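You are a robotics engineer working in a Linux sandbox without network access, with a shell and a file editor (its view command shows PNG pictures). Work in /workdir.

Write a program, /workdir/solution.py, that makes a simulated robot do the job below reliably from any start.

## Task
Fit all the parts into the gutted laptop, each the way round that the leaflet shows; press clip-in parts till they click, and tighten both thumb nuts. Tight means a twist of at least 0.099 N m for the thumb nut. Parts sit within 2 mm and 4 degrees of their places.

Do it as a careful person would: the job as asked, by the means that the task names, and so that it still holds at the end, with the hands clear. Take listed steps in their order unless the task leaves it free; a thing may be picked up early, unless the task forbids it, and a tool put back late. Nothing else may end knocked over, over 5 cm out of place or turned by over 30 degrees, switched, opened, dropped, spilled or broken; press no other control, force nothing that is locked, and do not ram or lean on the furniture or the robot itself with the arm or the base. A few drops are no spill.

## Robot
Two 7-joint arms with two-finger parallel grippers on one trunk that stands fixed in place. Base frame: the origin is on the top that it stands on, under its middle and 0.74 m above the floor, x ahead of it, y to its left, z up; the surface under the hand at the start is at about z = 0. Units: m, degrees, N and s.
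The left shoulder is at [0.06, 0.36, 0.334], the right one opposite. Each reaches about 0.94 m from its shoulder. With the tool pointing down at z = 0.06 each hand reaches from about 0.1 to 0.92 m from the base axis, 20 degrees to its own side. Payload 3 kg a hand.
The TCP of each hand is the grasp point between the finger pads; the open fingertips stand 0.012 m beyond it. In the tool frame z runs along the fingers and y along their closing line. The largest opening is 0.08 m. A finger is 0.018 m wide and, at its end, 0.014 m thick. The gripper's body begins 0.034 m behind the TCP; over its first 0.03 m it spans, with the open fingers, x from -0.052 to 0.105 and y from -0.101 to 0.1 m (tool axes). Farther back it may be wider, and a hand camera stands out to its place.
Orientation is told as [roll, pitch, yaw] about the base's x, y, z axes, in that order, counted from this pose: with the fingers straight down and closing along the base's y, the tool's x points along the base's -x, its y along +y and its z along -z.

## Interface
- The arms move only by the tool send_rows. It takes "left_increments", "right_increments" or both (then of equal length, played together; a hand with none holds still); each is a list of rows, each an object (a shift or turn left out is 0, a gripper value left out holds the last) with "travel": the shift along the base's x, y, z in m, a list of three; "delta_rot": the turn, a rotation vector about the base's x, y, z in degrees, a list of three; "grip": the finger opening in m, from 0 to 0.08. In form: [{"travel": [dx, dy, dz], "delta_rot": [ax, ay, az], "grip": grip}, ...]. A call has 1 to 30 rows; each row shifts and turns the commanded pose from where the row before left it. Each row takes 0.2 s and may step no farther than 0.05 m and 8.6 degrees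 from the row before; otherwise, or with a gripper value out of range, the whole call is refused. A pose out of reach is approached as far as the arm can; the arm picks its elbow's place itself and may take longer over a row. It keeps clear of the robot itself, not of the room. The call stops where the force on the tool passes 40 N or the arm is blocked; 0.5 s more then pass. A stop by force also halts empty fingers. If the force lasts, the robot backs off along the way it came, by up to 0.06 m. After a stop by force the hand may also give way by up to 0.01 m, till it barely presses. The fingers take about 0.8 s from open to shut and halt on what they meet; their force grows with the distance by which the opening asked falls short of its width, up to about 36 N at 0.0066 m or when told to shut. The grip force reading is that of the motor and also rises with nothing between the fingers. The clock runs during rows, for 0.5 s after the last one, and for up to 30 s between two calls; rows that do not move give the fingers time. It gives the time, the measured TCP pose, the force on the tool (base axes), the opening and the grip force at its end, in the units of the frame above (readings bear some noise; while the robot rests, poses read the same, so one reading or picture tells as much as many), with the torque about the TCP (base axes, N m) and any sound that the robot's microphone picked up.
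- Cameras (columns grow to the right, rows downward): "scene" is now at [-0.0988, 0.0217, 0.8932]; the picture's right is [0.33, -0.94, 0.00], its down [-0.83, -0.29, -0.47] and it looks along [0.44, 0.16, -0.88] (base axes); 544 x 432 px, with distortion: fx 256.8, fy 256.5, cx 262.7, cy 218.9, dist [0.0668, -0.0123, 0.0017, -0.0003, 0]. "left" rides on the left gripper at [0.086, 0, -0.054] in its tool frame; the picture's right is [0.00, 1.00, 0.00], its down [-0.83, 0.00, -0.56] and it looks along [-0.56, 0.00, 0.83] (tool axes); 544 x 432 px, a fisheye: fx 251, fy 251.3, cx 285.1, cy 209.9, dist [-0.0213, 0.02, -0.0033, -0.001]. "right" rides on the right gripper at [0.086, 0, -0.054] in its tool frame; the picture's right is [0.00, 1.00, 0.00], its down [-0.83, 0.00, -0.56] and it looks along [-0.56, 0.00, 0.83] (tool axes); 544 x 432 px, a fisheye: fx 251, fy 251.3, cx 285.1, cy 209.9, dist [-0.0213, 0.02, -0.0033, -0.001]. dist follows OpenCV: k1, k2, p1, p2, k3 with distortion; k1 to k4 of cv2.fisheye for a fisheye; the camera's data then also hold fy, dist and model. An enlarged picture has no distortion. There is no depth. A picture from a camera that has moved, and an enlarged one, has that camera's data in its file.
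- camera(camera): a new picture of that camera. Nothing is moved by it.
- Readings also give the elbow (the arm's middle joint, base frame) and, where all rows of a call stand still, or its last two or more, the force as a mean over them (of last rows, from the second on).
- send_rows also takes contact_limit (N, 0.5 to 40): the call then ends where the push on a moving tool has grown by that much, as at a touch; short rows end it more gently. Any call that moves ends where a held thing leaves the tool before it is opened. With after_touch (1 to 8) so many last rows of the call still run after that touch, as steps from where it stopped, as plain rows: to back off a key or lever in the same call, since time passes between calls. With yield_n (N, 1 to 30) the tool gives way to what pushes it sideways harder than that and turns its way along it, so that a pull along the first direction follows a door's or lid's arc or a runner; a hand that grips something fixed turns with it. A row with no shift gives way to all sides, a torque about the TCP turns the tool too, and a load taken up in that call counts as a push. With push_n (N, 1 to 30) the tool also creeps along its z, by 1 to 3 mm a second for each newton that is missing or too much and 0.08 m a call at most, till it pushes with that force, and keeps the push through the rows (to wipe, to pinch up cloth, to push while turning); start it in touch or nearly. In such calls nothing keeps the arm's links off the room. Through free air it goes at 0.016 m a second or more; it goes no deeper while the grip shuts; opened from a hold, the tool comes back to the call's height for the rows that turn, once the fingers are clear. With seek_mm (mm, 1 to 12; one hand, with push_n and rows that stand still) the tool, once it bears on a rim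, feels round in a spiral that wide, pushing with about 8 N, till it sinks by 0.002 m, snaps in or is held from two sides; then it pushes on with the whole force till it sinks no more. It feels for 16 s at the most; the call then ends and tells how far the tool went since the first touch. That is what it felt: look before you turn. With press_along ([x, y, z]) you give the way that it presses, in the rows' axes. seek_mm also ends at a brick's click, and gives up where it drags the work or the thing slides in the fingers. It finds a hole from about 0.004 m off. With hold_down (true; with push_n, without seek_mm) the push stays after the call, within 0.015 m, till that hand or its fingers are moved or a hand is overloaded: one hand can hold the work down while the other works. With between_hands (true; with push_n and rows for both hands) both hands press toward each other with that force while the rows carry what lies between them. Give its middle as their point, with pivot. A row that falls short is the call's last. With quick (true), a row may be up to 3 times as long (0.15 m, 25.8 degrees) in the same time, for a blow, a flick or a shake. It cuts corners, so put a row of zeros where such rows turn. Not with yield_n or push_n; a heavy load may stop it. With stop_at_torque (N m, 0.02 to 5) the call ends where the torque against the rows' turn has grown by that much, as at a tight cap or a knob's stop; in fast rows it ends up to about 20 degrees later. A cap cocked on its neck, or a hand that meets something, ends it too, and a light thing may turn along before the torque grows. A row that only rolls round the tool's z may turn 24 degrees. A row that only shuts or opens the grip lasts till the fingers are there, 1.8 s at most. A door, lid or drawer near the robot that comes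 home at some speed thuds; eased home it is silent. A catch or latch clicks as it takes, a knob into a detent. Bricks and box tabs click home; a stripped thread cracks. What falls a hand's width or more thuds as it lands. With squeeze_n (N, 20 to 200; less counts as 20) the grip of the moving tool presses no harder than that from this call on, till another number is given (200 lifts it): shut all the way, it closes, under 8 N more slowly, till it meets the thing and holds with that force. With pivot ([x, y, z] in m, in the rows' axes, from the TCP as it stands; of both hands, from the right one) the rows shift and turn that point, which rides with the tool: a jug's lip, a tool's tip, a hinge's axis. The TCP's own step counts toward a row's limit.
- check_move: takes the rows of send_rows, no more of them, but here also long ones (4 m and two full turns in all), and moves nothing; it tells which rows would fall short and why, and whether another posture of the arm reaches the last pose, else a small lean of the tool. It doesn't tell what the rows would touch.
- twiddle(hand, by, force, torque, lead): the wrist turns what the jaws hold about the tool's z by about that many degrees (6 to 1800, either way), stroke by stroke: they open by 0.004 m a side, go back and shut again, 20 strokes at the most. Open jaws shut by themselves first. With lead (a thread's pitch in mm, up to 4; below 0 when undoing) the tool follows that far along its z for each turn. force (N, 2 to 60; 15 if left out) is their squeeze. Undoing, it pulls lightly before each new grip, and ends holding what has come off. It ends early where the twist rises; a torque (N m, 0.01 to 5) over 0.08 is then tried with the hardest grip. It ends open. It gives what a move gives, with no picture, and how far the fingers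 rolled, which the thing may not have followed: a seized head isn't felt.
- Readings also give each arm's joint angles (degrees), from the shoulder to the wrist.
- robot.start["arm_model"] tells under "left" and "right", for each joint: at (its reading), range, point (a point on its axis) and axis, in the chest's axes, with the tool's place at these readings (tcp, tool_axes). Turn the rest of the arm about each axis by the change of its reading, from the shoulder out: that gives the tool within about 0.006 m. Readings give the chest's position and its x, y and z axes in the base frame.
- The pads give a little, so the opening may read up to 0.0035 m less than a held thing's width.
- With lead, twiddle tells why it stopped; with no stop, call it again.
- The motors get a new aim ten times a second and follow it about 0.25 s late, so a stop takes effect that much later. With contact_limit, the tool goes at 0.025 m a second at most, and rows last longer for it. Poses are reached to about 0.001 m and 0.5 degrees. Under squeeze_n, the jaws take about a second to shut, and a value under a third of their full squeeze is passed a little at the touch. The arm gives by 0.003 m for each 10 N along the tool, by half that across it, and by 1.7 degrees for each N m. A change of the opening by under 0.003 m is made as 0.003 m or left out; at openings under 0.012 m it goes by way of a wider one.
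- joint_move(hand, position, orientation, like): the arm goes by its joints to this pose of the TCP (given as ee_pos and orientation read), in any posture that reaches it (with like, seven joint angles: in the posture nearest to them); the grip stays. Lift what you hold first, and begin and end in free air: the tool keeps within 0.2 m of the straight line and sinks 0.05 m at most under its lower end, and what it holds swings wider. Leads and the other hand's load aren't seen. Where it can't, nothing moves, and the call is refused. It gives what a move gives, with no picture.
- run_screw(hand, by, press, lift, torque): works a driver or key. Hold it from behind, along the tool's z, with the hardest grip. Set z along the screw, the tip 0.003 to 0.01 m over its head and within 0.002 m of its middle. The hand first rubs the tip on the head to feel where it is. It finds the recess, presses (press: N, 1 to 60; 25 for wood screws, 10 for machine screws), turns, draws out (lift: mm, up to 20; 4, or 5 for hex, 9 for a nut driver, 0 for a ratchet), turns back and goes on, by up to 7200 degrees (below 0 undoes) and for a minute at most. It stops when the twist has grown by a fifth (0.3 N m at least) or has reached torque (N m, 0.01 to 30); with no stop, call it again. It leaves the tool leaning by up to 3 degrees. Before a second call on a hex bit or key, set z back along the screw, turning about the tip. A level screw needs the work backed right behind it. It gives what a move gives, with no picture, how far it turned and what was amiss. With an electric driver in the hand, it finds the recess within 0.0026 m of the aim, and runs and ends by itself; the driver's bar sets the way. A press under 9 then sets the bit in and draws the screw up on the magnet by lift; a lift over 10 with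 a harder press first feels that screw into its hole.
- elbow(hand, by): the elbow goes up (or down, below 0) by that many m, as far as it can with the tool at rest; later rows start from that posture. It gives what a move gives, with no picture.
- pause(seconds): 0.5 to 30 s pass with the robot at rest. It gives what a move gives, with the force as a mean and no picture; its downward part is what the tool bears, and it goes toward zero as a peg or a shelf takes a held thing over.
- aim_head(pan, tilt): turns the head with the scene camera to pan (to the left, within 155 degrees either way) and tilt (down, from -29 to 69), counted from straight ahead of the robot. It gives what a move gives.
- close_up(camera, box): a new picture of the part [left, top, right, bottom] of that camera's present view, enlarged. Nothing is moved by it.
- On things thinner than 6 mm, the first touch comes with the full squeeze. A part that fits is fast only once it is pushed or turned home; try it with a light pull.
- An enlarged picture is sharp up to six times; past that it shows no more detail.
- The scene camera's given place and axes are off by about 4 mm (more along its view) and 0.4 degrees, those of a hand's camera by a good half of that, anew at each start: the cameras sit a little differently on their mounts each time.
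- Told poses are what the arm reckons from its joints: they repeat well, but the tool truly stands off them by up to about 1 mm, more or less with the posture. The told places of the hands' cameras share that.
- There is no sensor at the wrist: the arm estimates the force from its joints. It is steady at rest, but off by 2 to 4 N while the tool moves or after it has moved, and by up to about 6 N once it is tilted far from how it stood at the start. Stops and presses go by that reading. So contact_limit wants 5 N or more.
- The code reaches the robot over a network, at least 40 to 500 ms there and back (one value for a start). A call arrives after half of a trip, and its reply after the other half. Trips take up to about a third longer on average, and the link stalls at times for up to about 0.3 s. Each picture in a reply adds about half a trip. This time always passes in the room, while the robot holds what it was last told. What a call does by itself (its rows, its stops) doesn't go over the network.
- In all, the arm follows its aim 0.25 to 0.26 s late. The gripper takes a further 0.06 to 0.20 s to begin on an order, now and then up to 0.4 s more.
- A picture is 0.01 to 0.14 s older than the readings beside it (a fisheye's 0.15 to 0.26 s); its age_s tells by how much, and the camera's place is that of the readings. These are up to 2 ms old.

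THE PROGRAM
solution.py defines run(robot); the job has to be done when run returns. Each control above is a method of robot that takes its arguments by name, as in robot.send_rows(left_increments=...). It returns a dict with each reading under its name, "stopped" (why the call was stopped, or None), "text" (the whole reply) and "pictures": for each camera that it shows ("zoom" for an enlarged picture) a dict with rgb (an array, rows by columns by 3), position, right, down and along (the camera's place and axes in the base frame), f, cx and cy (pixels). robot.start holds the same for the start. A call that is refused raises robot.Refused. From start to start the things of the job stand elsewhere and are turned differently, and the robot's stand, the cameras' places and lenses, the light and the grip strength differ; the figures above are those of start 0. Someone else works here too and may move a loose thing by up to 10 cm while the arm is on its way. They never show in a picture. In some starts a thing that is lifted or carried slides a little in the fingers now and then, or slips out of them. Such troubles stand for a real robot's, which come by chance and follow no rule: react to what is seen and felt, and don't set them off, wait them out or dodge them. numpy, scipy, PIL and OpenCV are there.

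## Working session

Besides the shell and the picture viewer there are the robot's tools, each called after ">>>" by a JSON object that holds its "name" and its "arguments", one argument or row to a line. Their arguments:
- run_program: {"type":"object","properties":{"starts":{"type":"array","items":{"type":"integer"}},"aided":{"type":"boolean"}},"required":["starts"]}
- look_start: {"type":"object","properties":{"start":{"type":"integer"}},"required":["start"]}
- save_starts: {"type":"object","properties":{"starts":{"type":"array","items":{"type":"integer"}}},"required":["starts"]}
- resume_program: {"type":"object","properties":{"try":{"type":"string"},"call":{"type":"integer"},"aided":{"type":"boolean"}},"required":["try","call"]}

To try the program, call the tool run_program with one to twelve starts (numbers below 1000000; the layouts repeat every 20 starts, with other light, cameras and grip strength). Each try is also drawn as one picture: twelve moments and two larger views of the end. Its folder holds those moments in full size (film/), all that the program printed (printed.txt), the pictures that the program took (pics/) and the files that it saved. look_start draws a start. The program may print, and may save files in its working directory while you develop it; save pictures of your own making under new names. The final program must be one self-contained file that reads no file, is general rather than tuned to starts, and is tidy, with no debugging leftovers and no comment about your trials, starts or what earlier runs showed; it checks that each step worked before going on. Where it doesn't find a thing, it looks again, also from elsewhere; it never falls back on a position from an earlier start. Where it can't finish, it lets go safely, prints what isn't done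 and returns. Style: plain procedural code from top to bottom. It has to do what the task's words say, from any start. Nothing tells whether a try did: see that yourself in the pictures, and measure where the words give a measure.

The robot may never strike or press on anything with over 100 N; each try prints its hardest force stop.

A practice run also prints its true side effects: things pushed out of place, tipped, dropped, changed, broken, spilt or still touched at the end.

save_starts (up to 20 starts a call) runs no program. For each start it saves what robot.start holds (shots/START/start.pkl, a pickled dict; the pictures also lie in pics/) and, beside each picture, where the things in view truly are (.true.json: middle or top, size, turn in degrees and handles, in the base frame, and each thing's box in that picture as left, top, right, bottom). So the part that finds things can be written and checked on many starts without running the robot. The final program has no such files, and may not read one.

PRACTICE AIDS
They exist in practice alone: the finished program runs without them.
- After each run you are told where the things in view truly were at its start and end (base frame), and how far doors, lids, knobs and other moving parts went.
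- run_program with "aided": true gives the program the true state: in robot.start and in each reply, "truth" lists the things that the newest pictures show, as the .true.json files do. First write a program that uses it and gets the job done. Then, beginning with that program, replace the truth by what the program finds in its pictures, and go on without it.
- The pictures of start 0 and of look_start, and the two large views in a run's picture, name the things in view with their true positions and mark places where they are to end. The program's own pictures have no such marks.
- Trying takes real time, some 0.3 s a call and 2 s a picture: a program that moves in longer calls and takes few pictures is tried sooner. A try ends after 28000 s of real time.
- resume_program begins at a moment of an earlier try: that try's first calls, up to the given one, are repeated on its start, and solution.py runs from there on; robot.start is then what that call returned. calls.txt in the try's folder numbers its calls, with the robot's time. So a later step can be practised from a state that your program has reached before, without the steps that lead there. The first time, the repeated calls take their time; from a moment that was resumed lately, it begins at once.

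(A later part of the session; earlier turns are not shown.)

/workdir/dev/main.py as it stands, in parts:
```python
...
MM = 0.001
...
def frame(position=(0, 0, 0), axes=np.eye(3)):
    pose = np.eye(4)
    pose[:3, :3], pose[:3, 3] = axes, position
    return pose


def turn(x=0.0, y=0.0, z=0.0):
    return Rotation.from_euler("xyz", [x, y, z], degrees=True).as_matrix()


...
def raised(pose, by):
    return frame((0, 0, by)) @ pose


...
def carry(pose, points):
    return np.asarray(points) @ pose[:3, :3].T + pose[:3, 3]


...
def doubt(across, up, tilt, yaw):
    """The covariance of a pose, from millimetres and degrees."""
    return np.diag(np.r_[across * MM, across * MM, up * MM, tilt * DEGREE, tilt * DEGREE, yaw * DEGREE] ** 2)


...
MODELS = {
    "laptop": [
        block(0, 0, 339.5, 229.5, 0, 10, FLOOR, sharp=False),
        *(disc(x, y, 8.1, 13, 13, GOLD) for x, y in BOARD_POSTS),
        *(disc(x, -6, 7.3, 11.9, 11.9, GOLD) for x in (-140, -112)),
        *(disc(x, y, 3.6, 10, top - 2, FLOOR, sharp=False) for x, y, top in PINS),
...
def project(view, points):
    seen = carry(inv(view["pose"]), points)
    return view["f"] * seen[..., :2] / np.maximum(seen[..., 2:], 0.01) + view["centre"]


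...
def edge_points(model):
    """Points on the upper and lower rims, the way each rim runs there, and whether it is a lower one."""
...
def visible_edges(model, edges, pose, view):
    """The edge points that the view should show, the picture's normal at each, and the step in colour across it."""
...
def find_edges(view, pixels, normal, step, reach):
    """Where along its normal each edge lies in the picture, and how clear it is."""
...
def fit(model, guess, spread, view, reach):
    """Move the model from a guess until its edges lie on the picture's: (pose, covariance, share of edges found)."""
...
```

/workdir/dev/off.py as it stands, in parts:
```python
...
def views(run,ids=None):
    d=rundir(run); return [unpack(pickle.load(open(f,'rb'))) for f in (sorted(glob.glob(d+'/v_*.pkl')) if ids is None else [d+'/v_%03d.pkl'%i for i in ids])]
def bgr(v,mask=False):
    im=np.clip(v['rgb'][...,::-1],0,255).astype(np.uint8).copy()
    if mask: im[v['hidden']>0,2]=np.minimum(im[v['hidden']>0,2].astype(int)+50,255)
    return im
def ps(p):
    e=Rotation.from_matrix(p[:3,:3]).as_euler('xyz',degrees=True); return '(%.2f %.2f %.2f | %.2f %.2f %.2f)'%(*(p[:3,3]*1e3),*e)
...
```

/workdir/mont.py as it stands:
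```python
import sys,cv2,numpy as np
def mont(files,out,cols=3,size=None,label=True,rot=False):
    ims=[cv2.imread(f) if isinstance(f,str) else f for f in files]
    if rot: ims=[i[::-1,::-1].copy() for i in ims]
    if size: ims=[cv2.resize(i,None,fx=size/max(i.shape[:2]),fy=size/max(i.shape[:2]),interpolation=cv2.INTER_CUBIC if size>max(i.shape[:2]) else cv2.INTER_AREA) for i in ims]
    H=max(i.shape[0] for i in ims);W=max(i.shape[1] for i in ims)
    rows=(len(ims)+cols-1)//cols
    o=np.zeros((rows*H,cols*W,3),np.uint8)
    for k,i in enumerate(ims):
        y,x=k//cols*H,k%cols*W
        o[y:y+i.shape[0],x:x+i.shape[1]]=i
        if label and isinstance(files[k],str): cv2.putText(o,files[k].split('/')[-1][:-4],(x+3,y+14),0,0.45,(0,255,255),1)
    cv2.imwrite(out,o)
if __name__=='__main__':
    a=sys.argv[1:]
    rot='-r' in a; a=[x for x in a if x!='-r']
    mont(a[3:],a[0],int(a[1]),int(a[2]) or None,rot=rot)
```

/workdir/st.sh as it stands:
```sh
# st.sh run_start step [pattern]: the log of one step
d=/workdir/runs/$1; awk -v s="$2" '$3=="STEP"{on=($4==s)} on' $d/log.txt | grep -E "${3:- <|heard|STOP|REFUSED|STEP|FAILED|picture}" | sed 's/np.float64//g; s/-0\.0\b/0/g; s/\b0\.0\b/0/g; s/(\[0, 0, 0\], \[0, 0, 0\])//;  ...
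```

View /tmp/a.png

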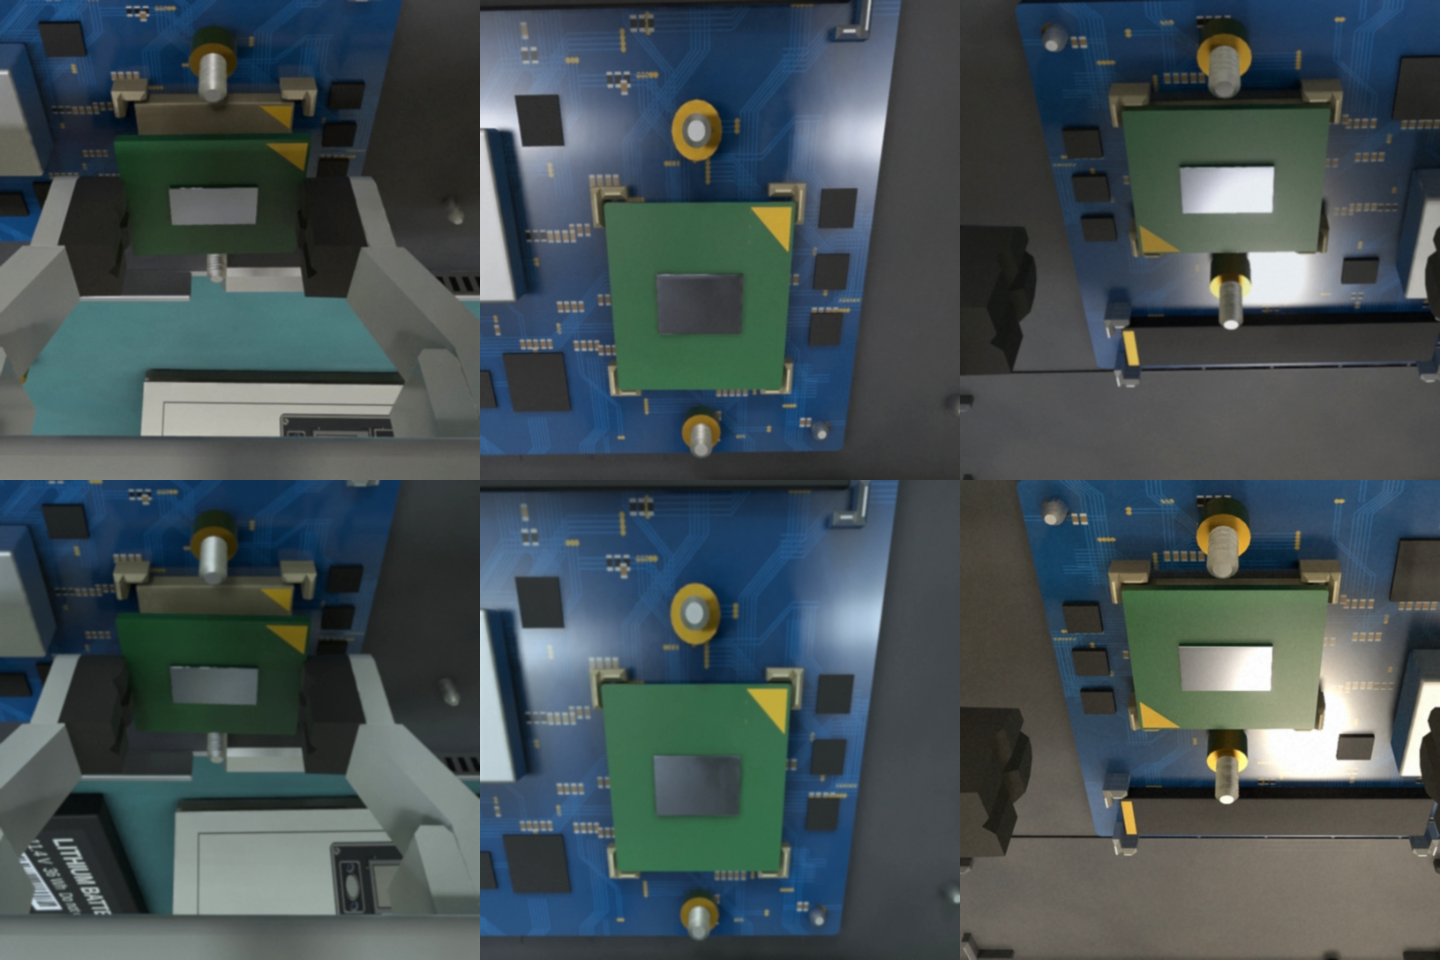

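```bash
cd /workdir; cat >> dev/off.py <<'EOF'
def show_fit(model,pose,v,scale=2,span=0.4):
    """edge points: green found, red missed"""
    pts,normal,step,sc=visible_edges(model,edge_points(model),pose,v)
    px=project(v,carry(pose,pts)); tg,clear=find_edges(v,px,normal,step,np.maximum(span*MM,2/sc)*sc)
    miss=((px-tg)*normal).sum(1)/sc; im=cv2.resize(bgr(v,1),None,fx=scale,fy=scale,interpolation=cv2.INTER_CUBIC)
    for p,c,mi,s in zip(px,clear,miss,sc):
        ok=c*(abs(mi)<max(0.25*MM,1/s)); cv2.circle(im,tuple((((p+.5)*scale-.5)*16).astype(int)),20,(0,int(255*ok),int(255*(1-ok))),-1,cv2.LINE_AA,4)
    return im
def P(x,y,z,a,b,c): return frame(np.array([x,y,z])*MM,turn(a,b,c))
EOF
python - <<'EOF'
exec(open('dev/off.py').read())
ims=[]
for run,i,p in (('043_start2',50,P(364.45,249.18,18.73,0.63,-0.17,-88.31)),('043_start4',51,P(362.32,198.34,18.50,0.36,-0.18,-93.68))):
    v=views(run,[i])[0]; print(v['rgb'].shape)
    ims.append(cv2.resize(show_fit(MODELS['processor'],p,v),(800,800)))
    for sp in (doubt(1.5,2,1.5,2),):
        q,_,s=fit(MODELS['processor'],raised(p,1*MM),sp,v,2*MM); print(ps(q),s)
cv2.imwrite('/tmp/a.png',np.hstack(ims))
EOF
```

```text
(544, 544, 3)
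(364.59 249.11 18.33 | 0.48 -0.12 -89.32) 0.5707073371345122
(544, 544, 3)
(362.31 198.39 19.16 | 1.49 0.14 -93.46) 0.3860334105640441
```

View /tmp/a.png

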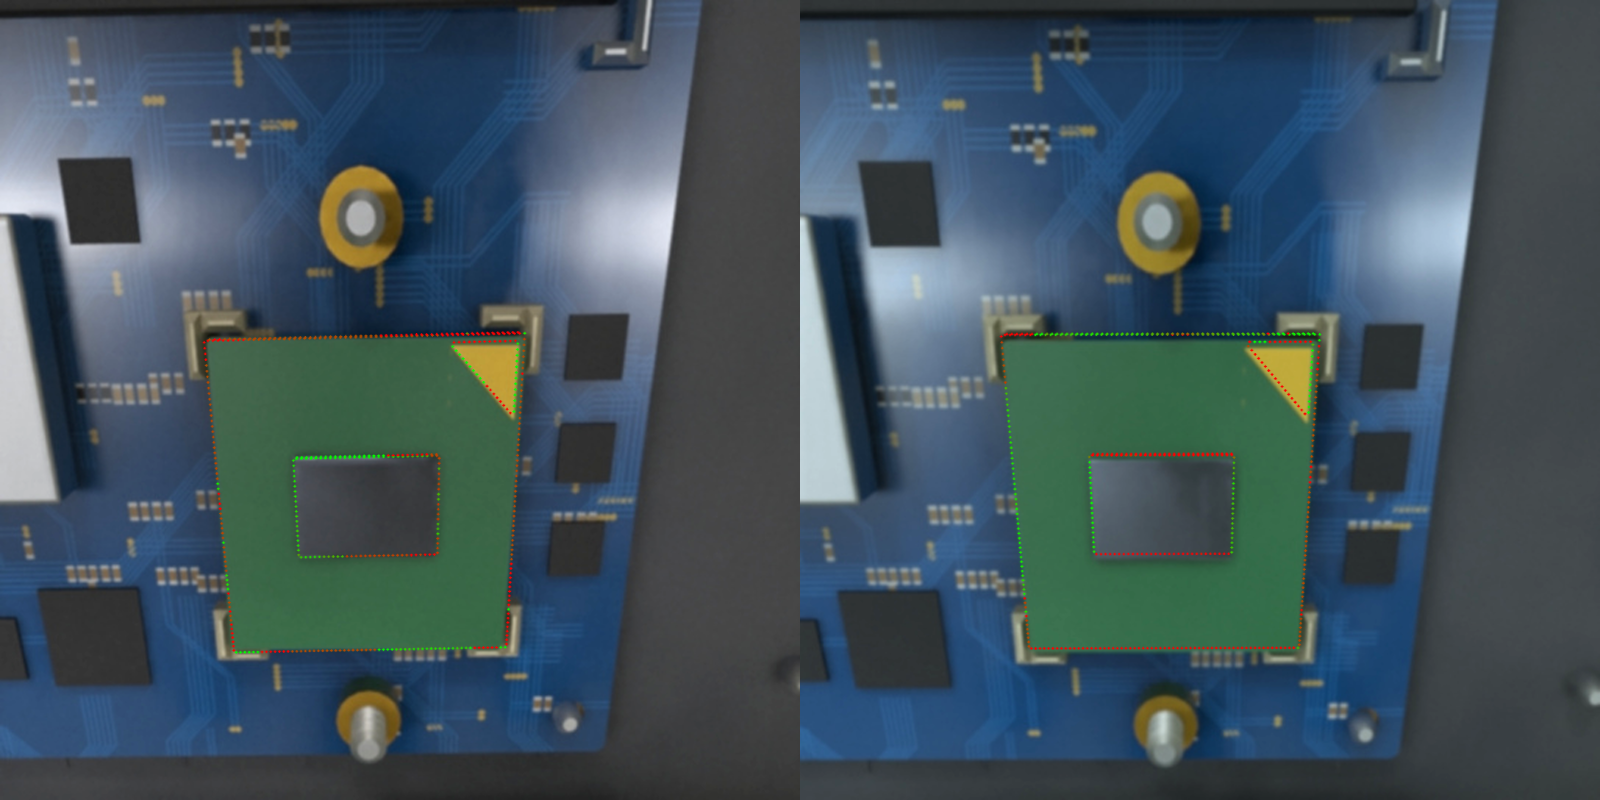

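```bash
cd /workdir; sh st.sh 043_start2 11 ' <|heard|STOP|REFUSED|STEP|FAILED|send|join' | head -24 | cut -c1-190; echo; sh st.sh 043_start6 11 ' <|heard|STOP|REFUSED|STEP|FAILED|send|join' | head -40| cut -c1-190
```

```text
940 STEP 11 thumb nut
941 join l 0 (461.5 310.8 237.2) [0, 0.2, 60.4] F [0, -0.3, 0.1] gap 0.0599 gf 0.1 stops so far: 1, the hardest at 40 N
942 join l 0 (473.5 325.5 372.8) [0.1, 0.2, 25.3] F [-2.2, 1.6, 0.6] gap 0.0599 gf 0 stops so far: 1, the hardest at 40 N
943 join l 1.0 (295.5 360.2 646.3) [0.1, -0.4, -44.9] F [-1.7, -0.5, -0.4] gap 0.0599 gf 0 stops so far: 1, the hardest at 40 N
944 join r 0 (412.0 -231.2 533.8) [-0.2, 0.1, 62.1] F [-0.4, -0.1, 0] gap 0 gf 33.5 stops so far: 1, the hardest at 40 N
945 join r 1.0 (421.6 -57.7 422.3) [-0.1, 0.1, 79.4] F [0.8, -0.4, 0] gap 0 gf 33.4 stops so far: 1, the hardest at 40 N
946 join r 2.0 (166.6 194.8 200.5) [-0.2, 0.2, 113.5] F [0, 0.6, -0.8] gap 0 gf 33.0 stops so far: 1, the hardest at 40 N
947 <locate ('thumb nut', '(131.41 272.75 -0.52 | -0.01 0.03 -92.44)')
947 <best_plan None
947 <best_plan ((7.0), 'left', -92, '(12.93 0.00 16.80 | 180.00 -46.00 180.00)', False)
948 join r 1.0 (327.3 57.0 280.7) [-0.3, 0.1, 74.8] F [-0.1, 1.4, 0.1] gap 0 gf 33.4 stops so far: 1, the hardest at 40 N
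949 join r 0 (391.2 -120.9 360.2) [-0.1, 0, 35.9] F [0.3, 0.3, 0.2] gap 0 gf 33.3 stops so far: 1, the hardest at 40 N
950 <best_plan ((1.1), 'right', 0, '(-0.00 -0.00 16.90 | 180.00 0.00 -90.00)', True)
950 <clear_place (382.00 -182.00 -0.80 | 0.00 0.00 0.00)
951 join r 1.0 (296.1 -360.7 646.1) [-0.3, -0.2, 44.9] F [0.9, 0.8, 1.0] gap 0 gf 33.7 stops so far: 1, the hardest at 40 N
952 join l 1.0 (357.4 157.7 362.9) [1.8, 27.1, -61.0] F [-3.0, -0.8, 0.5] gap 0.0599 gf 0.1 stops so far: 1, the hardest at 40 N
953 join l 2.0 (261.8 110.6 221.7) [3.6, 38.0, -74.1] F [-2.2, -0.7, 0.1] gap 0.0599 gf 0 stops so far: 1, the hardest at 40 N
954 join l 7.0 (198.6 119.1 150.8) [3.7, 42.6, -81.9] F [-1.2, -1.5, -0.7] gap 0.0599 gf 0 stops so far: 1, the hardest at 40 N
955 join l 0 (126.3 152.4 80.4) [0.1, 46.3, -92.5] F [-2.7, -1.4, 1.6] gap 0.0599 gf 0.2 stops so far: 1, the hardest at 40 N
956 send l (125.9 152.3 80.4) [0.1, 46.3, -92.5] F [-2.9, -1.0, 1.5] gap 0.0479 gf 0.1 stops so far: 1, the hardest at 40 N
958 join l 5.0 (112.3 120.9 77.6) [-2.2, 36.5, -94.3] F [-3.6, -0.9, -0.7] gap 0.0479 gf 0 stops so far: 1, the hardest at 40 N
959 join l 10.0 (104.9 106.0 77.0) [-3.4, 31.6, -95.8] F [-2.1, 0.1, 0.7] gap 0.0479 gf 0.1 stops so far: 1, the hardest at 40 N
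960 join l 3.0 (110.3 139.4 75.0) [-2.6, 38.0, -95.6] F [-2.7, -1.6, -0.2] gap 0.0479 gf 0.1 stops so far: 1, the hardest at 40 N
961 join l 1.0 (127.8 204.7 70.1) [0, 46.0, -93.7] F [-3.1, -1.3, -1.1] gap 0.0479 gf 0 stops so far: 1, the hardest at 40 N

938 STEP 11 thumb nut
939 join l 10.0 (304.7 183.3 124.8) [-7.4, -11.1, 175.0] F [-1.2, -0.6, -1.2] gap 0.0599 gf 0.1 
940 join l 6.0 (278.5 84.3 150.4) [-10.0, -2.3, -165.0] F [-0.5, -1.8, -0.1] gap 0.0599 gf 0.2 
941 join l 0 (129.4 -86.3 200.1) [0.2, 0.1, -121.5] F [-1.0, -1.0, -0.7] gap 0.0599 gf 0 
942 <locate ('thumb nut', '(51.92 -222.45 -0.32 | -0.02 -0.04 -89.85)')
942 <best_plan ((7.3), 'right', -30, '(-0.00 -1.41 18.80 | 180.00 15.00 90.00)', True)
942 <best_plan None
943 join l 5.0 (330.8 -4.9 311.8) [3.5, 24.8, -99.3] F [-0.3, -1.5, -0.6] gap 0.0599 gf 0.1 
944 join l 16.0 (391.2 54.6 367.1) [4.9, 34.3, -86.6] F [-0.5, -2.3, -0.7] gap 0.0599 gf 0.1 
945 join l 1.0 (425.7 120.6 422.9) [9.8, 27.5, -72.6] F [-1.7, -2.9, -1.3] gap 0.0599 gf 0.1 
946 join l 1.0 (398.5 255.8 534.6) [6.0, 15.9, -55.3] F [-2.1, -2.9, 0.9] gap 0.0599 gf 0.1 
947 join l 1.0 (295.4 360.3 645.6) [0.2, -0.2, -44.8] F [-0.7, -1.8, -0.1] gap 0.0599 gf 0 
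948 joint_move REFUSED it found no way there; nothing moved
948 join r 1.0 (527.3 -99.4 416.2) [-54.0, 33.9, 97.7] F [0.5, -0.5, -2.1] gap 0 gf 28.7 
949 joint_move REFUSED it found no way there; nothing moved
949 join r 4.0 (261.5 30.4 176.2) [-24.7, 32.6, -179.9] F [2.2, -0.8, 0.1] gap 0 gf 28.6 
950 joint_move REFUSED it found no way there; nothing moved
950 join r 12.0 (112.0 -68.8 91.8) [-10.0, 12.5, -145.2] F [1.5, -0.3, 0.7] gap 0 gf 28.7 
951 joint_move REFUSED it found no way there; nothing moved
951 join r 3.0 (62.9 -155.2 86.5) [-4.3, -2.5, -131.1] F [2.0, -0.1, 0.1] gap 0 gf 29.2 
952 joint_move REFUSED it found no way there; nothing moved
952 join r 1.0 (53.3 -195.4 81.6) [-1.8, -8.4, -125.3] F [1.1, 1.1, 1.2] gap 0 gf 28.7 
953 joint_move REFUSED it found no way there; nothing moved
953 join r 1.0 (49.1 -215.9 80.1) [-0.8, -11.6, -122.7] F [1.4, -1.0, 0.8] gap 0 gf 28.8 
954 joint_move REFUSED it found no way there; nothing moved
954 joint_move REFUSED it found no way there; nothing moved
954 join r 1.0 (59.7 -210.0 80.4) [0, -15.0, -119.8] F [1.8, -0.6, 1.2] gap 0 gf 28.8 
955 send r (59.7 -210.0 80.3) [0, -15.0, -119.8] F [1.9, -0.4, 1.3] gap 0.0484 gf 0.1 
957 join r 1.0 (57.2 -212.4 70.4) [0.1, -15.0, -121.7] F [1.5, -1.5, 0.7] gap 0.0484 gf 0.2 
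958 send r ([-3.7, -5.3, -26.5], [0, 0.1, 0]) (53.0 -217.3 45.1) [0.1, -15.0, -121.7] F [1.7, 0.1, 0] gap 0.0484 gf 0.1 
959 send r ([-0.7, -2.1, -10.0]) (53.1 -217.3 44.1) [0.1, -15.0, -121.7] F [1.8, 0.3, 0.4] gap 0.0484 gf 0.1 
960 send r ([0, 0, 8.0]) (53.1 -217.3 44.1) [0.1, -15.0, -121.7] F [2.0, 0.3, 0.4] gap 0.0484 gf 0 right hand out of reach, approached as far as the arm can: row 1 (row 1: the arm would meet
962 send r (53.1 -217.3 44.1) [0.1, -15.0, -121.7] F [1.9, 0.4, 0.5] gap 0.0284 gf 0.1 
963 send r ([-2.4, -5.2, -4.0], [0, 0, -0.2]) (53.1 -217.3 44.1) [0.1, -15.0, -121.7] F [1.9, 0.3, 0.6] gap 0.0284 gf 0.1 
964 send r ([0, 0, 3.0]) (53.2 -217.2 47.7) [0.1, -15.0, -121.7] F [2.7, 0.8, 0.4] gap 0.0284 gf 0.1 
964 <pick TROUBLE the fingers met something on their way to the thumb nut
964 <fit_part TROUBLE the fingers met something on their way to the thumb nut
965 send r ([3.1, 5.1, 22.3]) (56.7 -212.5 69.8) [0.1, -15.0, -121.7] F [2.1, -0.5, 0.9] gap 0.0284 gf 0.1 
965 <recover 
966 join r 1.0 (296.3 -360.8 646.0) [0, 0.1, 44.9] F [1.4, -0.4, 0.6] gap 0.0284 gf 0.1 
```

```bash
cd /workdir; sed -i 's/| cut -c1-\${W:-200}/| sed "s\/stops so far.*\/\/" | cut -c1-${W:-200}/' st.sh; W=330 sh st.sh 043_start2 11 ' <|heard|STOP|REFUSED|STEP|FAILED|send|join' | sed -n '25,34p'; echo; W=400 sh st.sh 043_start6 11 'out of reach'; grep -h -o "out of reach.*" runs/043_*/log.txt | sed 's/row [0-9, to]*//g' | cut -c1-200 | sort | uniq -c;  grep -h -o "REFUSED.*" runs/043_*/log.txt | sort | uniq -c
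```

```text
962 send l ([2.4, 29.0, -28.1]) (130.4 233.9 42.1) [-0.1, 46.2, -93.8] F [-3.2, -1.4, -1.0] gap 0.0479 gf 0.1 
963 send l ([0.4, 8.1, -10.0]) (130.4 241.5 31.7) [0, 46.1, -93.8] F [-2.9, -0.5, -0.9] gap 0.0479 gf 0.1 
965 send l (130.4 241.4 31.7) [0, 46.1, -93.8] F [-2.9, -0.5, -0.9] gap 0.0278 gf 0 
966 send l ([1.1, 15.3, -4.0]) (130.5 243.2 31.7) [0, 46.1, -93.8] F [-2.1, -0.7, -0.3] gap 0.0278 gf 0 
967 send l ([0, 0, 3.0]) (130.5 243.3 33.6) [0, 46.1, -93.8] F [-1.8, -0.7, -0.6] gap 0.0278 gf 0 
967 <pick TROUBLE the fingers met something on their way to the thumb nut
967 <fit_part TROUBLE the fingers met something on their way to the thumb nut
968 send l ([-2.5, -37.7, 36.4]) (128.1 205.9 70.3) [0, 46.1, -93.8] F [-1.4, -0.3, 0.3] gap 0.0278 gf 0 
968 <recover 
969 join l 2.0 (159.7 225.6 149.8) [0, 46.1, -80.8] F [-2.5, -0.6, -1.0] gap 0.0278 gf 0 

960 send r ([0, 0, 8.0]) (53.1 -217.3 44.1) [0.1, -15.0, -121.7] F [2.0, 0.3, 0.4] gap 0.0484 gf 0 right hand out of reach, approached as far as the arm can: row 1 (row 1: the arm would meet the robot's body; short by 0.004 m and 0 degrees)
      1 out of reach, approached as far as the arm can: (: the arm would meet the robot's body; short by 0.004 m and 0.0 degrees)
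    165 REFUSED it found no way there; nothing moved
```

```bash
cd /workdir; sh st.sh 043_start3 13 ' <|heard|STOP|STEP|FAILED|fit (settle|pick)|gap 0.0[0-4]' | head -34 | cut -c1-150; echo; sh st.sh 043_start3 16 ' <|heard|STOP|STEP|FAILED|REFUSED|fit (settle|pick)' | uniq -f1 | head -20| cut -c1-150;  echo; sh st.sh 043_start3 17 ' <|heard|STOP|STEP|FAILED|REFUSED|join' | uniq -f1| head -24| cut -c1-150
```

```text
1042 STEP 13 hinge cover
1048 fit settle v 195 (86.51 -48.64 -2.28 | 8.63 -0.28 -115.22) d (0.05 1.44 -0.24 | 8.50 -0.27 -0.22) ±(0.42 0.10 1.36 | 0.92 2.81 0.33) share 0.97
1048 fit settle v 195 (84.85 -47.81 -0.29 | 0.01 0.00 -114.99) d (0.03 0.08 -0.09 | 0.01 0.00 0.18) ±(0.13 0.12 0.34 | 0.15 0.15 0.44) share 0.61
1048 <locate ('hinge cover', '(86.51 -48.64 -2.28 | 8.63 -0.28 -115.22)')
1048 <best_plan None
1048 <best_plan ((8.0), 'left', -115, '(11.34 19.63 16.76 | 180.00 24.00 60.00)', False)
1053 <best_plan ((0.5), 'left', 0, '(-0.00 6.50 18.40 | 180.00 0.00 -90.00)', True)
1053 <clear_place (382.00 622.00 -0.20 | 0.00 0.00 0.00)
1057 fit settle v 197 (84.39 -46.74 -1.68 | 4.69 2.26 -117.26) d (-0.81 -2.60 1.01 | -3.95 2.21 -2.40) ±(0.49 0.86 0.74 | 1.79 1.10 1.30) share 0.22
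1057 fit settle v 197 (84.30 -47.91 -0.17 | -0.01 0.01 -115.18) d (-0.39 -0.53 0.03 | -0.01 0.01 2.27) ±(0.19 0.29 0.23 | 0.15 0.14 0.32) share 0.54
1062 fit pick v 198 (84.32 -48.00 0.52 | 0.01 -0.05 -115.09) d (0.06 0.06 0.69 | 0.01 -0.06 0.09) ±(0.19 0.31 0.10 | 0.15 0.12 0.31) share 0.61
1068 send l (97.6 -66.4 16.8) [0.2, -24.1, 124.6] F [0, -1.0, 1.0] gap 0.0473 gf 0 
1069 send l (97.6 -66.4 16.7) [0.2, -24.1, 124.6] F [-0.1, -1.0, 0.9] gap 0.0432 gf 0.1 
1071 <pick TROUBLE the fingers did not close on the hinge cover
1071 <fit_part TROUBLE the fingers did not close on the hinge cover
1072 <recover 
1075 fit settle v 199 (89.67 -30.89 -2.51 | 7.01 0.72 -123.22) d (-0.15 1.24 -0.52 | 6.89 0.72 -0.05) ±(0.46 0.13 1.50 | 1.04 2.70 0.37) share 0.85
1075 fit settle v 199 (88.19 -30.27 -0.29 | 0.01 -0.00 -123.24) d (-0.04 0.04 -0.09 | 0.01 -0.00 0.07) ±(0.13 0.12 0.34 | 0.15 0.15 0.42) share 0.62
1075 <locate ('hinge cover', '(89.67 -30.89 -2.51 | 7.01 0.72 -123.22)')
1075 <best_plan None
1075 <best_plan ((8.3), 'left', -123, '(-18.36 18.36 16.76 | 180.00 24.00 135.00)', False)
1080 <best_plan ((0.5), 'left', 0, '(-0.00 6.50 18.40 | 180.00 0.00 -90.00)', True)
1080 <clear_place (382.00 622.00 -0.20 | 0.00 0.00 0.00)
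1087 fit settle v 201 (88.11 -31.16 -0.17 | 1.14 0.20 -123.36) d (1.05 -0.86 2.47 | -5.86 -0.54 -0.07) ±(0.31 0.31 0.33 | 1.03 0.40 0.37) share 0.74
1087 fit settle v 201 (87.88 -31.16 -0.31 | 0.00 0.03 -123.25) d (0.07 0.03 -0.11 | 0.00 0.03 0.11) ±(0.18 0.16 0.19 | 0.15 0.14 0.21) share 0.74
1092 fit pick v 202 (87.88 -31.28 -0.02 | 0.02 0.05 -123.24) d (0.10 0.06 0.30 | 0.02 0.02 0.00) ±(0.22 0.25 0.09 | 0.15 0.11 0.22) share 0.55
1098 send l (113.1 -26.0 17.0) [-0.3, -23.6, -168.1] F [-0.5, -1.6, 0.9] gap 0.0432 gf 0 
1099 send l (113.1 -26.0 17.0) [-0.3, -23.6, -168.1] F [-0.6, -1.6, 1.0] gap 0.0401 gf 0.1 
1101 <pick TROUBLE the fingers did not close on the hinge cover
1101 <fit_part TROUBLE the fingers did not close on the hinge cover
1102 <recover 
1106 fit settle v 203 (71.97 -55.57 -9.25 | 4.79 0.05 -110.69) d (-0.17 -0.21 3.60 | 4.48 0.09 -0.46) ±(0.72 0.17 2.63 | 1.15 2.91 0.64) share 0.50
1106 fit settle v 203 (70.09 -54.31 -0.23 | 0.01 0.00 -110.33) d (0.67 0.00 -0.03 | 0.01 0.00 0.37) ±(0.44 0.15 0.35 | 0.15 0.15 0.72) share 0.30
1106 <locate ('hinge cover', '(71.97 -55.57 -9.25 | 4.79 0.05 -110.69)')

1269 STEP 16 battery
1277 fit settle v 230 (576.63 281.74 2.47 | -0.08 2.16 -26.71) d (0.22 -0.08 1.20 | -0.15 1.72 0.10) ±(0.13 0.19 0.67 | 1.32 0.67 0.12) share 0.86
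1277 fit settle v 230 (576.45 281.97 0.15 | 0.01 0.01 -26.80) d (-1.06 -0.05 0.35 | 0.01 0.01 -0.09) ±(0.12 0.11 0.27 | 0.15 0.15 0.13) share 0.78
1277 <locate ('battery', '(576.45 281.97 0.15 | 0.01 0.01 -26.80)')
1277 <best_plan ((8.4), 'left', -27, '(62.00 0.00 15.70 | 180.00 0.00 180.00)', True)
1280 fit settle v 231 (576.15 281.97 0.79 | -0.77 0.40 -26.69) d (-0.27 -0.14 0.64 | -0.77 0.39 0.11) ±(0.15 0.06 0.23 | 0.65 0.27 0.07) share 0.89
1280 fit settle v 231 (576.17 282.00 0.33 | -0.02 0.03 -26.69) d (-0.01 -0.07 0.53 | -0.02 0.03 -0.00) ±(0.16 0.05 0.19 | 0.15 0.13 0.07) share 0.89
1284 fit pick v 232 (576.15 281.98 0.35 | -0.02 0.02 -26.69) d (0.00 -0.03 0.02 | -0.00 -0.00 -0.00) ±(0.29 0.16 0.26 | 0.15 0.14 0.10) share 0.04
1284 <pick TROUBLE the battery is not where it was
1284 <fit_part TROUBLE the battery is not where it was
1285 <recover 
1287 fit settle v 233 (541.45 236.51 3.78 | -1.51 0.66 -24.73) d (-0.01 -0.14 -0.35 | -1.35 0.53 -0.08) ±(0.19 0.19 0.77 | 1.12 0.86 0.17) share 0.74
1287 fit settle v 233 (540.34 236.11 -0.03 | -0.03 0.03 -24.61) d (-1.44 -0.34 0.17 | -0.03 0.03 0.11) ±(0.12 0.11 0.27 | 0.15 0.15 0.11) share 0.70
1287 <locate ('battery', '(540.34 236.11 -0.03 | -0.03 0.03 -24.61)')
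1287 <best_plan ((5.5), 'right', -25, '(62.00 -0.00 15.70 | 180.00 0.00 -0.00)', True)
1296 fit settle v 234 (540.40 236.54 0.63 | -0.05 -0.35 -24.45) d (-0.13 0.42 0.65 | -0.02 -0.38 0.16) ±(0.11 0.08 0.24 | 0.66 0.19 0.08) share 0.82
1296 fit settle v 234 (540.32 236.56 0.20 | -0.01 -0.05 -24.44) d (0.55 -0.01 0.40 | -0.01 -0.05 0.00) ±(0.10 0.06 0.18 | 0.15 0.12 0.08) share 0.81
1300 fit pick v 235 (540.33 236.52 0.39 | 0.02 -0.09 -24.46) d (0.03 -0.04 0.19 | 0.03 -0.04 -0.02) ±(0.17 0.07 0.14 | 0.14 0.10 0.08) share 0.87
1312 <pick (0.33 -0.15 0.34 | 0.30 0.15 -0.14)
1336 <set_in 0.8

1354 STEP 17 speaker
1355 join l 0 (446.2 328.6 533.8) [0.2, 0.3, -38.1] F [-0.9, 0.6, 0.8] gap 0.0796 gf 0 
1356 join l 4.0 (549.9 284.0 422.6) [0, 0, -30.9] F [-0.8, -0.5, 0.5] gap 0.0796 gf 0 
1357 join l 0 (654.5 179.0 200.3) [-0.1, -0.1, -17.0] F [0.6, -0.4, -0.4] gap 0.0796 gf 0.1 
1358 <locate ('speaker', '(671.69 173.25 -0.19 | -0.00 -0.01 -136.51)')
1358 <best_plan None
1358 <best_plan ((2.6), 'left', -137, '(0.00 -0.00 14.20 | 180.00 0.00 -60.00)', False)
1359 join l 4.0 (570.9 432.0 280.3) [-0.3, -0.1, 7.8] F [0.6, -0.1, -1.3] gap 0.0796 gf 0 
1360 join l 0 (391.8 570.1 360.3) [-0.2, -0.1, 32.4] F [-0.3, -0.2, 0] gap 0.0796 gf 0.1 
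1361 <best_plan ((4.6), 'left', 0, '(-0.00 0.00 15.70 | 180.00 0.00 180.00)', True)
1361 <clear_place (382.00 622.00 -0.20 | 0.00 0.00 0.00)
1362 join l 0 (459.6 444.8 219.9) [-0.1, 0.1, 12.1] F [0.4, -1.4, 1.7] gap 0.0796 gf 0.1 
1363 join l 1.0 (416.1 307.2 80.1) [-0.1, -0.2, -8.1] F [-0.5, 0.3, 0.4] gap 0.0796 gf 0.2 
1364 join l 1.0 (671.2 173.5 79.8) [-0.2, 0, -16.6] F [-0.8, 0.1, -0.2] gap 0.0796 gf 0.1 
1367 join l 1.0 (671.7 173.5 69.9) [-0.2, 0, -16.1] F [-0.4, -0.4, -0.2] gap 0.0796 gf 0.1 
1381 <pick (0.61 -0.47 -0.43 | 0.20 -0.08 -0.17)
1382 join l 1.0 (415.7 306.8 70.4) [-0.1, 0.1, 72.0] F [-0.3, -1.2, -0.2] gap 0.0231 gf 31.0 
1383 join l 1.0 (382.4 621.4 69.9) [0, 0.1, 120.0] F [-0.1, -0.6, -1.0] gap 0.0231 gf 31.6 
1395 join l 3.0 (414.9 647.7 199.9) [-0.1, -0.2, 39.1] F [-0.1, -1.3, -0.8] gap 0.0541 gf 0 
1396 <locate ('speaker', '(380.90 623.84 -0.20 | 0.00 -0.02 -150.34)')
1396 <best_plan ((4.3), 'left', -150, '(0.00 -0.00 15.70 | 180.00 0.00 -0.00)', True)
1397 join l 3.0 (432.9 653.2 80.6) [0.1, -0.1, 30.0] F [-1.1, -0.7, 1.1] gap 0.0541 gf 0 
1400 join l 2.0 (379.5 624.2 69.8) [0.1, -0.1, 30.0] F [-0.3, -0.1, -0.1] gap 0.0799 gf 0 
1416 <pick (0.73 0.39 0.31 | -0.09 0.02 0.16)
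```

View /workdir/runs/043_start3/film.png

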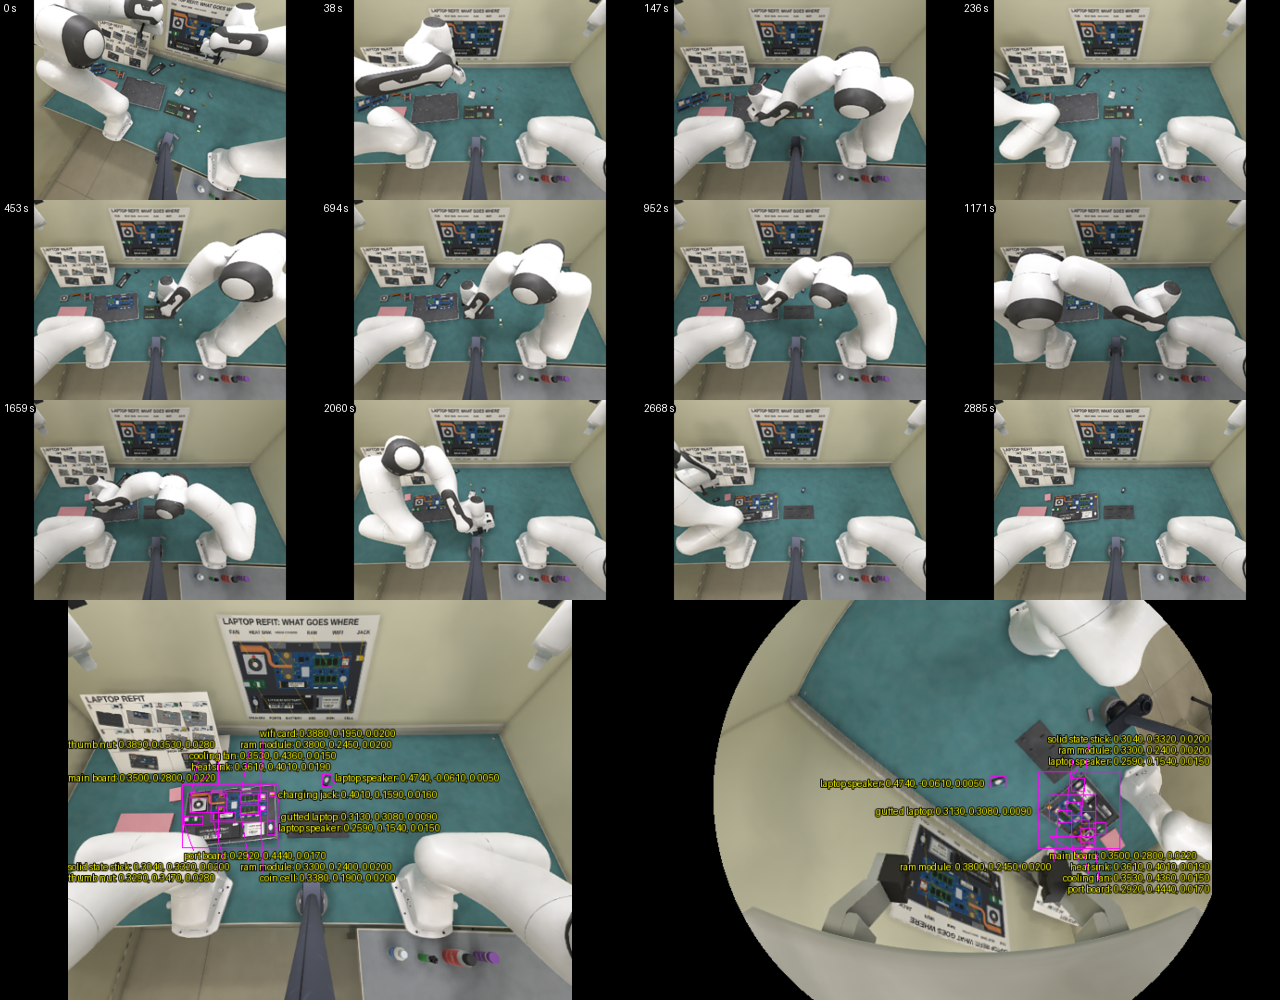

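```bash
cd /workdir; sh st.sh 043_start3 16 ' <|heard|STOP|STEP|FAILED|REFUSED|join' | sed -n '/set_in/,$p' | cut -c1-130 | head -30;  echo; sh st.sh 043_start3 17 ' <|heard|STOP|STEP|FAILED|REFUSED|join' | sed -n '25,48p' | cut -c1-130; echo;  sh st.sh 043_start3 18 ' <|heard|STOP|STEP|FAILED|fit insp' | cut -c1-170 | head
```

```text
1336 <set_in 0.8
1340 join r 0 (480.1 163.3 70.0) [0.3, -0.3, 73.8] F [1.2, -2.1, -0.6] gap 0.0585 gf 0.1 
1341 join r 1.0 (285.8 380.2 99.7) [0, 0, 36.4] F [2.8, -3.0, 0.5] gap 0.0585 gf 0.1 
1344 <inspect (0.18 0.37 0.00 | 0.00 0.00 -0.04)
1344 <press TROUBLE the right hand has no clear way to its aim
1344 <fit_part TROUBLE the right hand has no clear way to its aim
1344 <recover 
1345 join r 2.0 (285.9 380.2 149.6) [0.1, 0, 36.5] F [3.1, -2.0, -1.1] gap 0.0585 gf 0.1 
1346 join r 2.0 (248.7 384.6 200.0) [0, -0.1, 75.9] F [1.0, -2.3, -1.7] gap 0.0585 gf 0.1 
1348 join r 1.0 (255.3 343.9 199.7) [0.1, -0.2, 175.9] F [1.2, -0.5, -0.4] gap 0.0585 gf 0.1 
1350 join r 1.0 (330.4 278.2 255.6) [6.7, 11.8, 165.3] F [0.8, -0.3, 0] gap 0.0585 gf 0.1 
1351 join r 0 (403.2 196.4 311.3) [8.6, 22.6, 151.2] F [1.3, -0.6, -2.0] gap 0.0585 gf 0 
1352 join r 4.0 (500.3 -22.7 422.8) [-0.1, 21.7, 109.9] F [1.7, -0.5, -0.6] gap 0.0585 gf 0.1 
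1353 join r 1.0 (458.2 -246.6 534.0) [-0.1, 8.0, 75.4] F [0.9, -0.8, -2.0] gap 0.0585 gf 0 
1354 join r 1.0 (295.2 -360.2 645.7) [-0.1, -0.1, 44.7] F [3.9, -2.2, -1.6] gap 0.0585 gf 0 
1354 <locate TROUBLE no hand can look there
1354 <fit_part TROUBLE no hand can look there
1354 FAILED 16 battery
1354 <recover 

1417 joint_move REFUSED it found no way there; nothing moved
1417 join l 1.0 (346.5 583.9 69.8) [-11.2, -6.6, 64.0] F [-0.3, 0, 0.4] gap 0.0493 gf 29.2 
1418 joint_move REFUSED it found no way there; nothing moved
1418 join l 3.0 (285.4 534.0 65.2) [-7.9, -4.5, 80.5] F [0.3, -1.2, 0.1] gap 0.0493 gf 30.4 
1419 joint_move REFUSED it found no way there; nothing moved
1419 join l 4.0 (253.9 495.4 67.2) [-4.4, -2.5, 88.5] F [-0.5, -0.3, 0.1] gap 0.0493 gf 30.3 
1420 joint_move REFUSED it found no way there; nothing moved
1420 joint_move REFUSED it found no way there; nothing moved
1420 join l 12.0 (236.3 474.3 68.4) [-2.0, -1.7, 92.5] F [-1.1, -0.2, 0] gap 0.0493 gf 30.7 
1421 joint_move REFUSED it found no way there; nothing moved
1421 join l 12.0 (228.0 462.9 68.6) [-1.0, -1.2, 94.3] F [-0.6, -0.7, 0] gap 0.0493 gf 30.5 
1422 joint_move REFUSED it found no way there; nothing moved
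1422 join l 11.0 (223.8 456.8 68.9) [-0.5, -0.7, 95.3] F [-0.3, -0.4, -0.6] gap 0.0493 gf 30.2 
1423 joint_move REFUSED it found no way there; nothing moved
1423 joint_move REFUSED it found no way there; nothing moved
1423 joint_move REFUSED it found no way there; nothing moved
1423 joint_move REFUSED it found no way there; nothing moved
1423 joint_move REFUSED it found no way there; nothing moved
1422 <set_in TROUBLE the left hand has no clear way to its aim
1422 <fit_part TROUBLE the left hand has no clear way to its aim
1423 joint_move REFUSED it found no way there; nothing moved
1423 joint_move REFUSED it found no way there; nothing moved
1423 join l 2.0 (292.2 528.9 64.8) [-8.5, -3.8, 79.7] F [0, -1.5, -0.9] gap 0.0493 gf 29.9 
1424 join l 1.0 (351.7 574.6 68.7) [-11.5, -5.3, 63.4] F [-0.9, -1.1, -1.0] gap 0.0493 gf 30.0 

1518 STEP 18 speaker
1520 <locate ('speaker', '(380.04 625.43 -0.20 | 0.00 -0.03 -150.35)')
1520 <best_plan ((3.2), 'left', -150, '(0.00 -0.00 15.70 | 180.00 0.00 -0.00)', True)
1540 <pick (-0.35 0.40 -0.90 | -0.03 -0.02 0.01)
1570 <set_in 0.4
1577 fit inspect v 274 (258.50 154.13 10.10 | 0.37 -0.03 -83.77) d (-0.26 -0.32 -0.01 | 0.07 0.06 0.07) ±(0.22 0.19 0.43 | 0.96 1.35 0.18) share 0.44
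1577 <inspect TROUBLE the speaker does not lie right in its place
1577 <fit_part TROUBLE the speaker does not lie right in its place
1577 <recover 
1584 <locate ('speaker', '(258.52 154.10 7.88 | 0.07 -4.28 -83.54)')
```

```bash
cd /workdir; sh st.sh 043_start6 15 ' <|heard|STOP|STEP|FAILED|join|fit (check_load|pick)' | cut -c1-170 | head -24;  echo; sh st.sh 043_start6 17 ' <|heard|STOP|STEP|FAILED|REFUSED|join' | uniq -f1 | cut -c1-130 | head -24; echo;  sh st.sh 043_start6 18 ' <|heard|STOP|STEP|FAILED' | cut -c1-170 | head -7
```

```text
1365 STEP 15 hard disk
1367 join l 0 (508.0 187.2 358.6) [0.6, 0.8, -66.7] F [-1.3, -1.8, -2.0] gap 0 gf 28.4 
1368 join l 0 (445.7 288.9 502.1) [0.4, 0.1, -55.7] F [-0.8, -3.3, 0] gap 0 gf 28.5 
1369 join l 1.0 (295.5 360.0 645.8) [0.1, -0.4, -45.0] F [-1.7, -0.5, -0.4] gap 0 gf 28.2 
1370 join r 1.0 (488.9 -231.3 422.2) [0, 0.1, 39.1] F [1.7, 0.9, 0.3] gap 0.0291 gf 0 
1371 join r 4.0 (485.6 -84.8 200.3) [-0.1, 0.1, 32.9] F [2.2, 0, 0.2] gap 0.0291 gf 0 
1372 <locate ('hard disk', '(450.19 -108.67 -0.98 | 0.02 -0.01 93.09)')
1372 <best_plan ((1.6), 'right', 93, '(0.00 -0.00 15.70 | 180.00 0.00 -0.00)', True)
1373 join r 1.0 (462.5 -110.3 140.3) [1.0, 4.6, -26.2] F [4.0, -0.1, 1.5] gap 0.0291 gf 0.1 
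1374 join r 2.0 (453.6 -168.3 80.4) [0.2, 0.3, -87.2] F [1.5, 0.1, 1.1] gap 0.0291 gf 0 
1377 join r 1.0 (450.9 -108.0 69.9) [0, -0.1, -87.1] F [1.7, 0.7, 0.6] gap 0.0799 gf 0 
1381 fit pick v 234 (450.28 -108.69 -1.29 | 0.03 0.16 93.03) d (0.14 0.30 -0.02 | 0.03 0.15 -0.00) ±(0.13 0.05 0.12 | 0.14 0.10 0.10) share 0.81
1392 fit check_load v 235 (450.72 -108.95 53.66 | 0.10 0.37 92.84) d (-0.09 -0.56 0.15 | -0.02 0.21 -0.19) ±(0.11 0.07 0.09 | 0.25 0.11 0.14) share 0.66
1392 fit check_load v 235 (450.82 -108.80 53.82 | 0.19 0.29 92.65) d (0.06 -0.67 0.31 | 0.07 0.12 -0.38) ±(0.14 0.06 0.11 | 0.28 0.11 0.14) share 0.70
1392 fit check_load v 235 (450.81 -108.61 53.95 | 0.19 0.20 92.67) d (0.24 -0.67 0.44 | 0.07 0.04 -0.36) ±(0.21 0.06 0.15 | 0.28 0.14 0.14) share 0.69
1392 <pick (-0.14 -0.27 0.04 | 0.00 -0.37 -0.04)
1393 join r 21.0 (298.8 83.3 65.9) [-0.1, 1.4, 62.7] F [0.2, 0.4, 0.5] gap 0.0034 gf 0 STOP stopped (right hand): the held thing left the tool; the commanded pose is now 
1393 <set_in TROUBLE the right arm was stopped: stopped (right hand): the held thing left the tool; the commanded pose is now the measured one
1393 <fit_part TROUBLE the right arm was stopped: stopped (right hand): the held thing left the tool; the commanded pose is now the measured one
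1393 <recover 
1394 join r 2.0 (318.7 119.3 199.8) [0.1, -0.2, 61.5] F [1.7, 1.1, 0.2] gap 0 gf 28.6 
1396 join r 8.0 (260.1 96.2 200.5) [-0.2, 0.1, 161.6] F [1.5, 0.4, 1.2] gap 0 gf 28.7 
1398 join r 0 (431.7 -117.7 423.0) [-0.7, 1.6, 102.6] F [1.4, 1.1, 0.9] gap 0 gf 29.0 
1399 join r 1.0 (296.2 -360.3 646.2) [-0.1, -0.5, 44.8] F [0.9, 1.3, 0.2] gap 0 gf 28.4 

1636 STEP 17 speaker
1638 join r 1.0 (630.3 -14.9 200.0) [0.3, 0, 31.0] F [0.6, 0.3, 0.7] gap 0 gf 27.9 
1639 <locate ('speaker', '(646.23 -5.57 -0.93 | -0.00 0.00 -24.33)')
1639 <best_plan ((3.7), 'right', 156, '(-1.41 0.00 17.60 | 180.00 15.00 -0.00)', True)
1640 join r 0 (642.4 -10.3 140.1) [-2.6, -4.5, 2.5] F [1.2, 0.8, 1.7] gap 0 gf 27.5 
1641 join r 1.0 (658.9 -11.9 80.1) [0.1, -15.2, -24.6] F [0.8, 0.9, 0] gap 0 gf 27.5 
1644 join r 2.0 (633.8 -0.4 69.6) [0.1, -15.3, -24.5] F [0.4, 0.5, -0.3] gap 0.0799 gf 0 
1658 <pick (-0.09 -0.05 -0.13 | -0.03 -0.23 0.03)
1659 join r 1.0 (474.6 201.1 70.2) [-1.2, -10.2, 33.6] F [1.7, 0.2, 1.4] gap 0.0493 gf 35.4 
1660 joint_move REFUSED it found no way there; nothing moved
1660 join r 2.0 (371.8 280.8 64.5) [0.1, -11.2, 62.1] F [0.9, 0.1, 2.3] gap 0.0493 gf 35.8 
1661 joint_move REFUSED it found no way there; nothing moved
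1661 join r 3.0 (317.0 314.3 66.5) [0.2, -12.6, 76.1] F [0.9, 1.4, 1.6] gap 0.0493 gf 36.0 
1662 joint_move REFUSED it found no way there; nothing moved
1662 join r 0 (288.9 329.6 68.4) [0, -13.7, 83.2] F [1.5, 1.0, 1.0] gap 0.0493 gf 35.9 
1663 joint_move REFUSED it found no way there; nothing moved
1663 join r 0 (267.8 332.7 69.0) [0.7, -12.6, 87.3] F [1.0, -0.1, 0.5] gap 0.0493 gf 36.2 
1664 joint_move REFUSED it found no way there; nothing moved
1664 join r 1.0 (262.2 337.4 66.6) [0.5, -13.4, 89.1] F [1.5, -0.1, 1.9] gap 0.0493 gf 35.8 
1665 joint_move REFUSED it found no way there; nothing moved
1664 <set_in TROUBLE the right hand has no clear way to its aim
1664 <fit_part TROUBLE the right hand has no clear way to its aim
1665 join r 0 (365.0 268.8 68.1) [-0.5, -7.5, 62.5] F [0.1, 0.6, 0.3] gap 0.0493 gf 35.7 
1666 join r 1.0 (462.7 188.6 68.4) [-2.9, -6.5, 34.2] F [1.5, 1.2, 0.3] gap 0.0493 gf 36.2 

1778 STEP 18 speaker
1781 <locate ('speaker', '(644.77 -4.82 -0.94 | -0.00 0.01 -24.67)')
1781 <best_plan ((1.4), 'right', 155, '(0.00 -0.00 15.70 | 180.00 0.00 -0.00)', True)
1799 <pick (-0.01 0.06 -0.17 | -0.20 0.18 -0.03)
1844 send r ([-1.4, -0.9, -1.5], [-0.4, 0.4, 0]) (263.8 46.6 38.1) [0, 0.6, 90.1] F [-0.3, -1.0, 2.3] gap 0.0494 gf 36.8 STOP stopped in row 4 (right hand): the force on 
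1866 <set_in TROUBLE the speaker does not go into its place
1866 <fit_part TROUBLE the speaker does not go into its place
```

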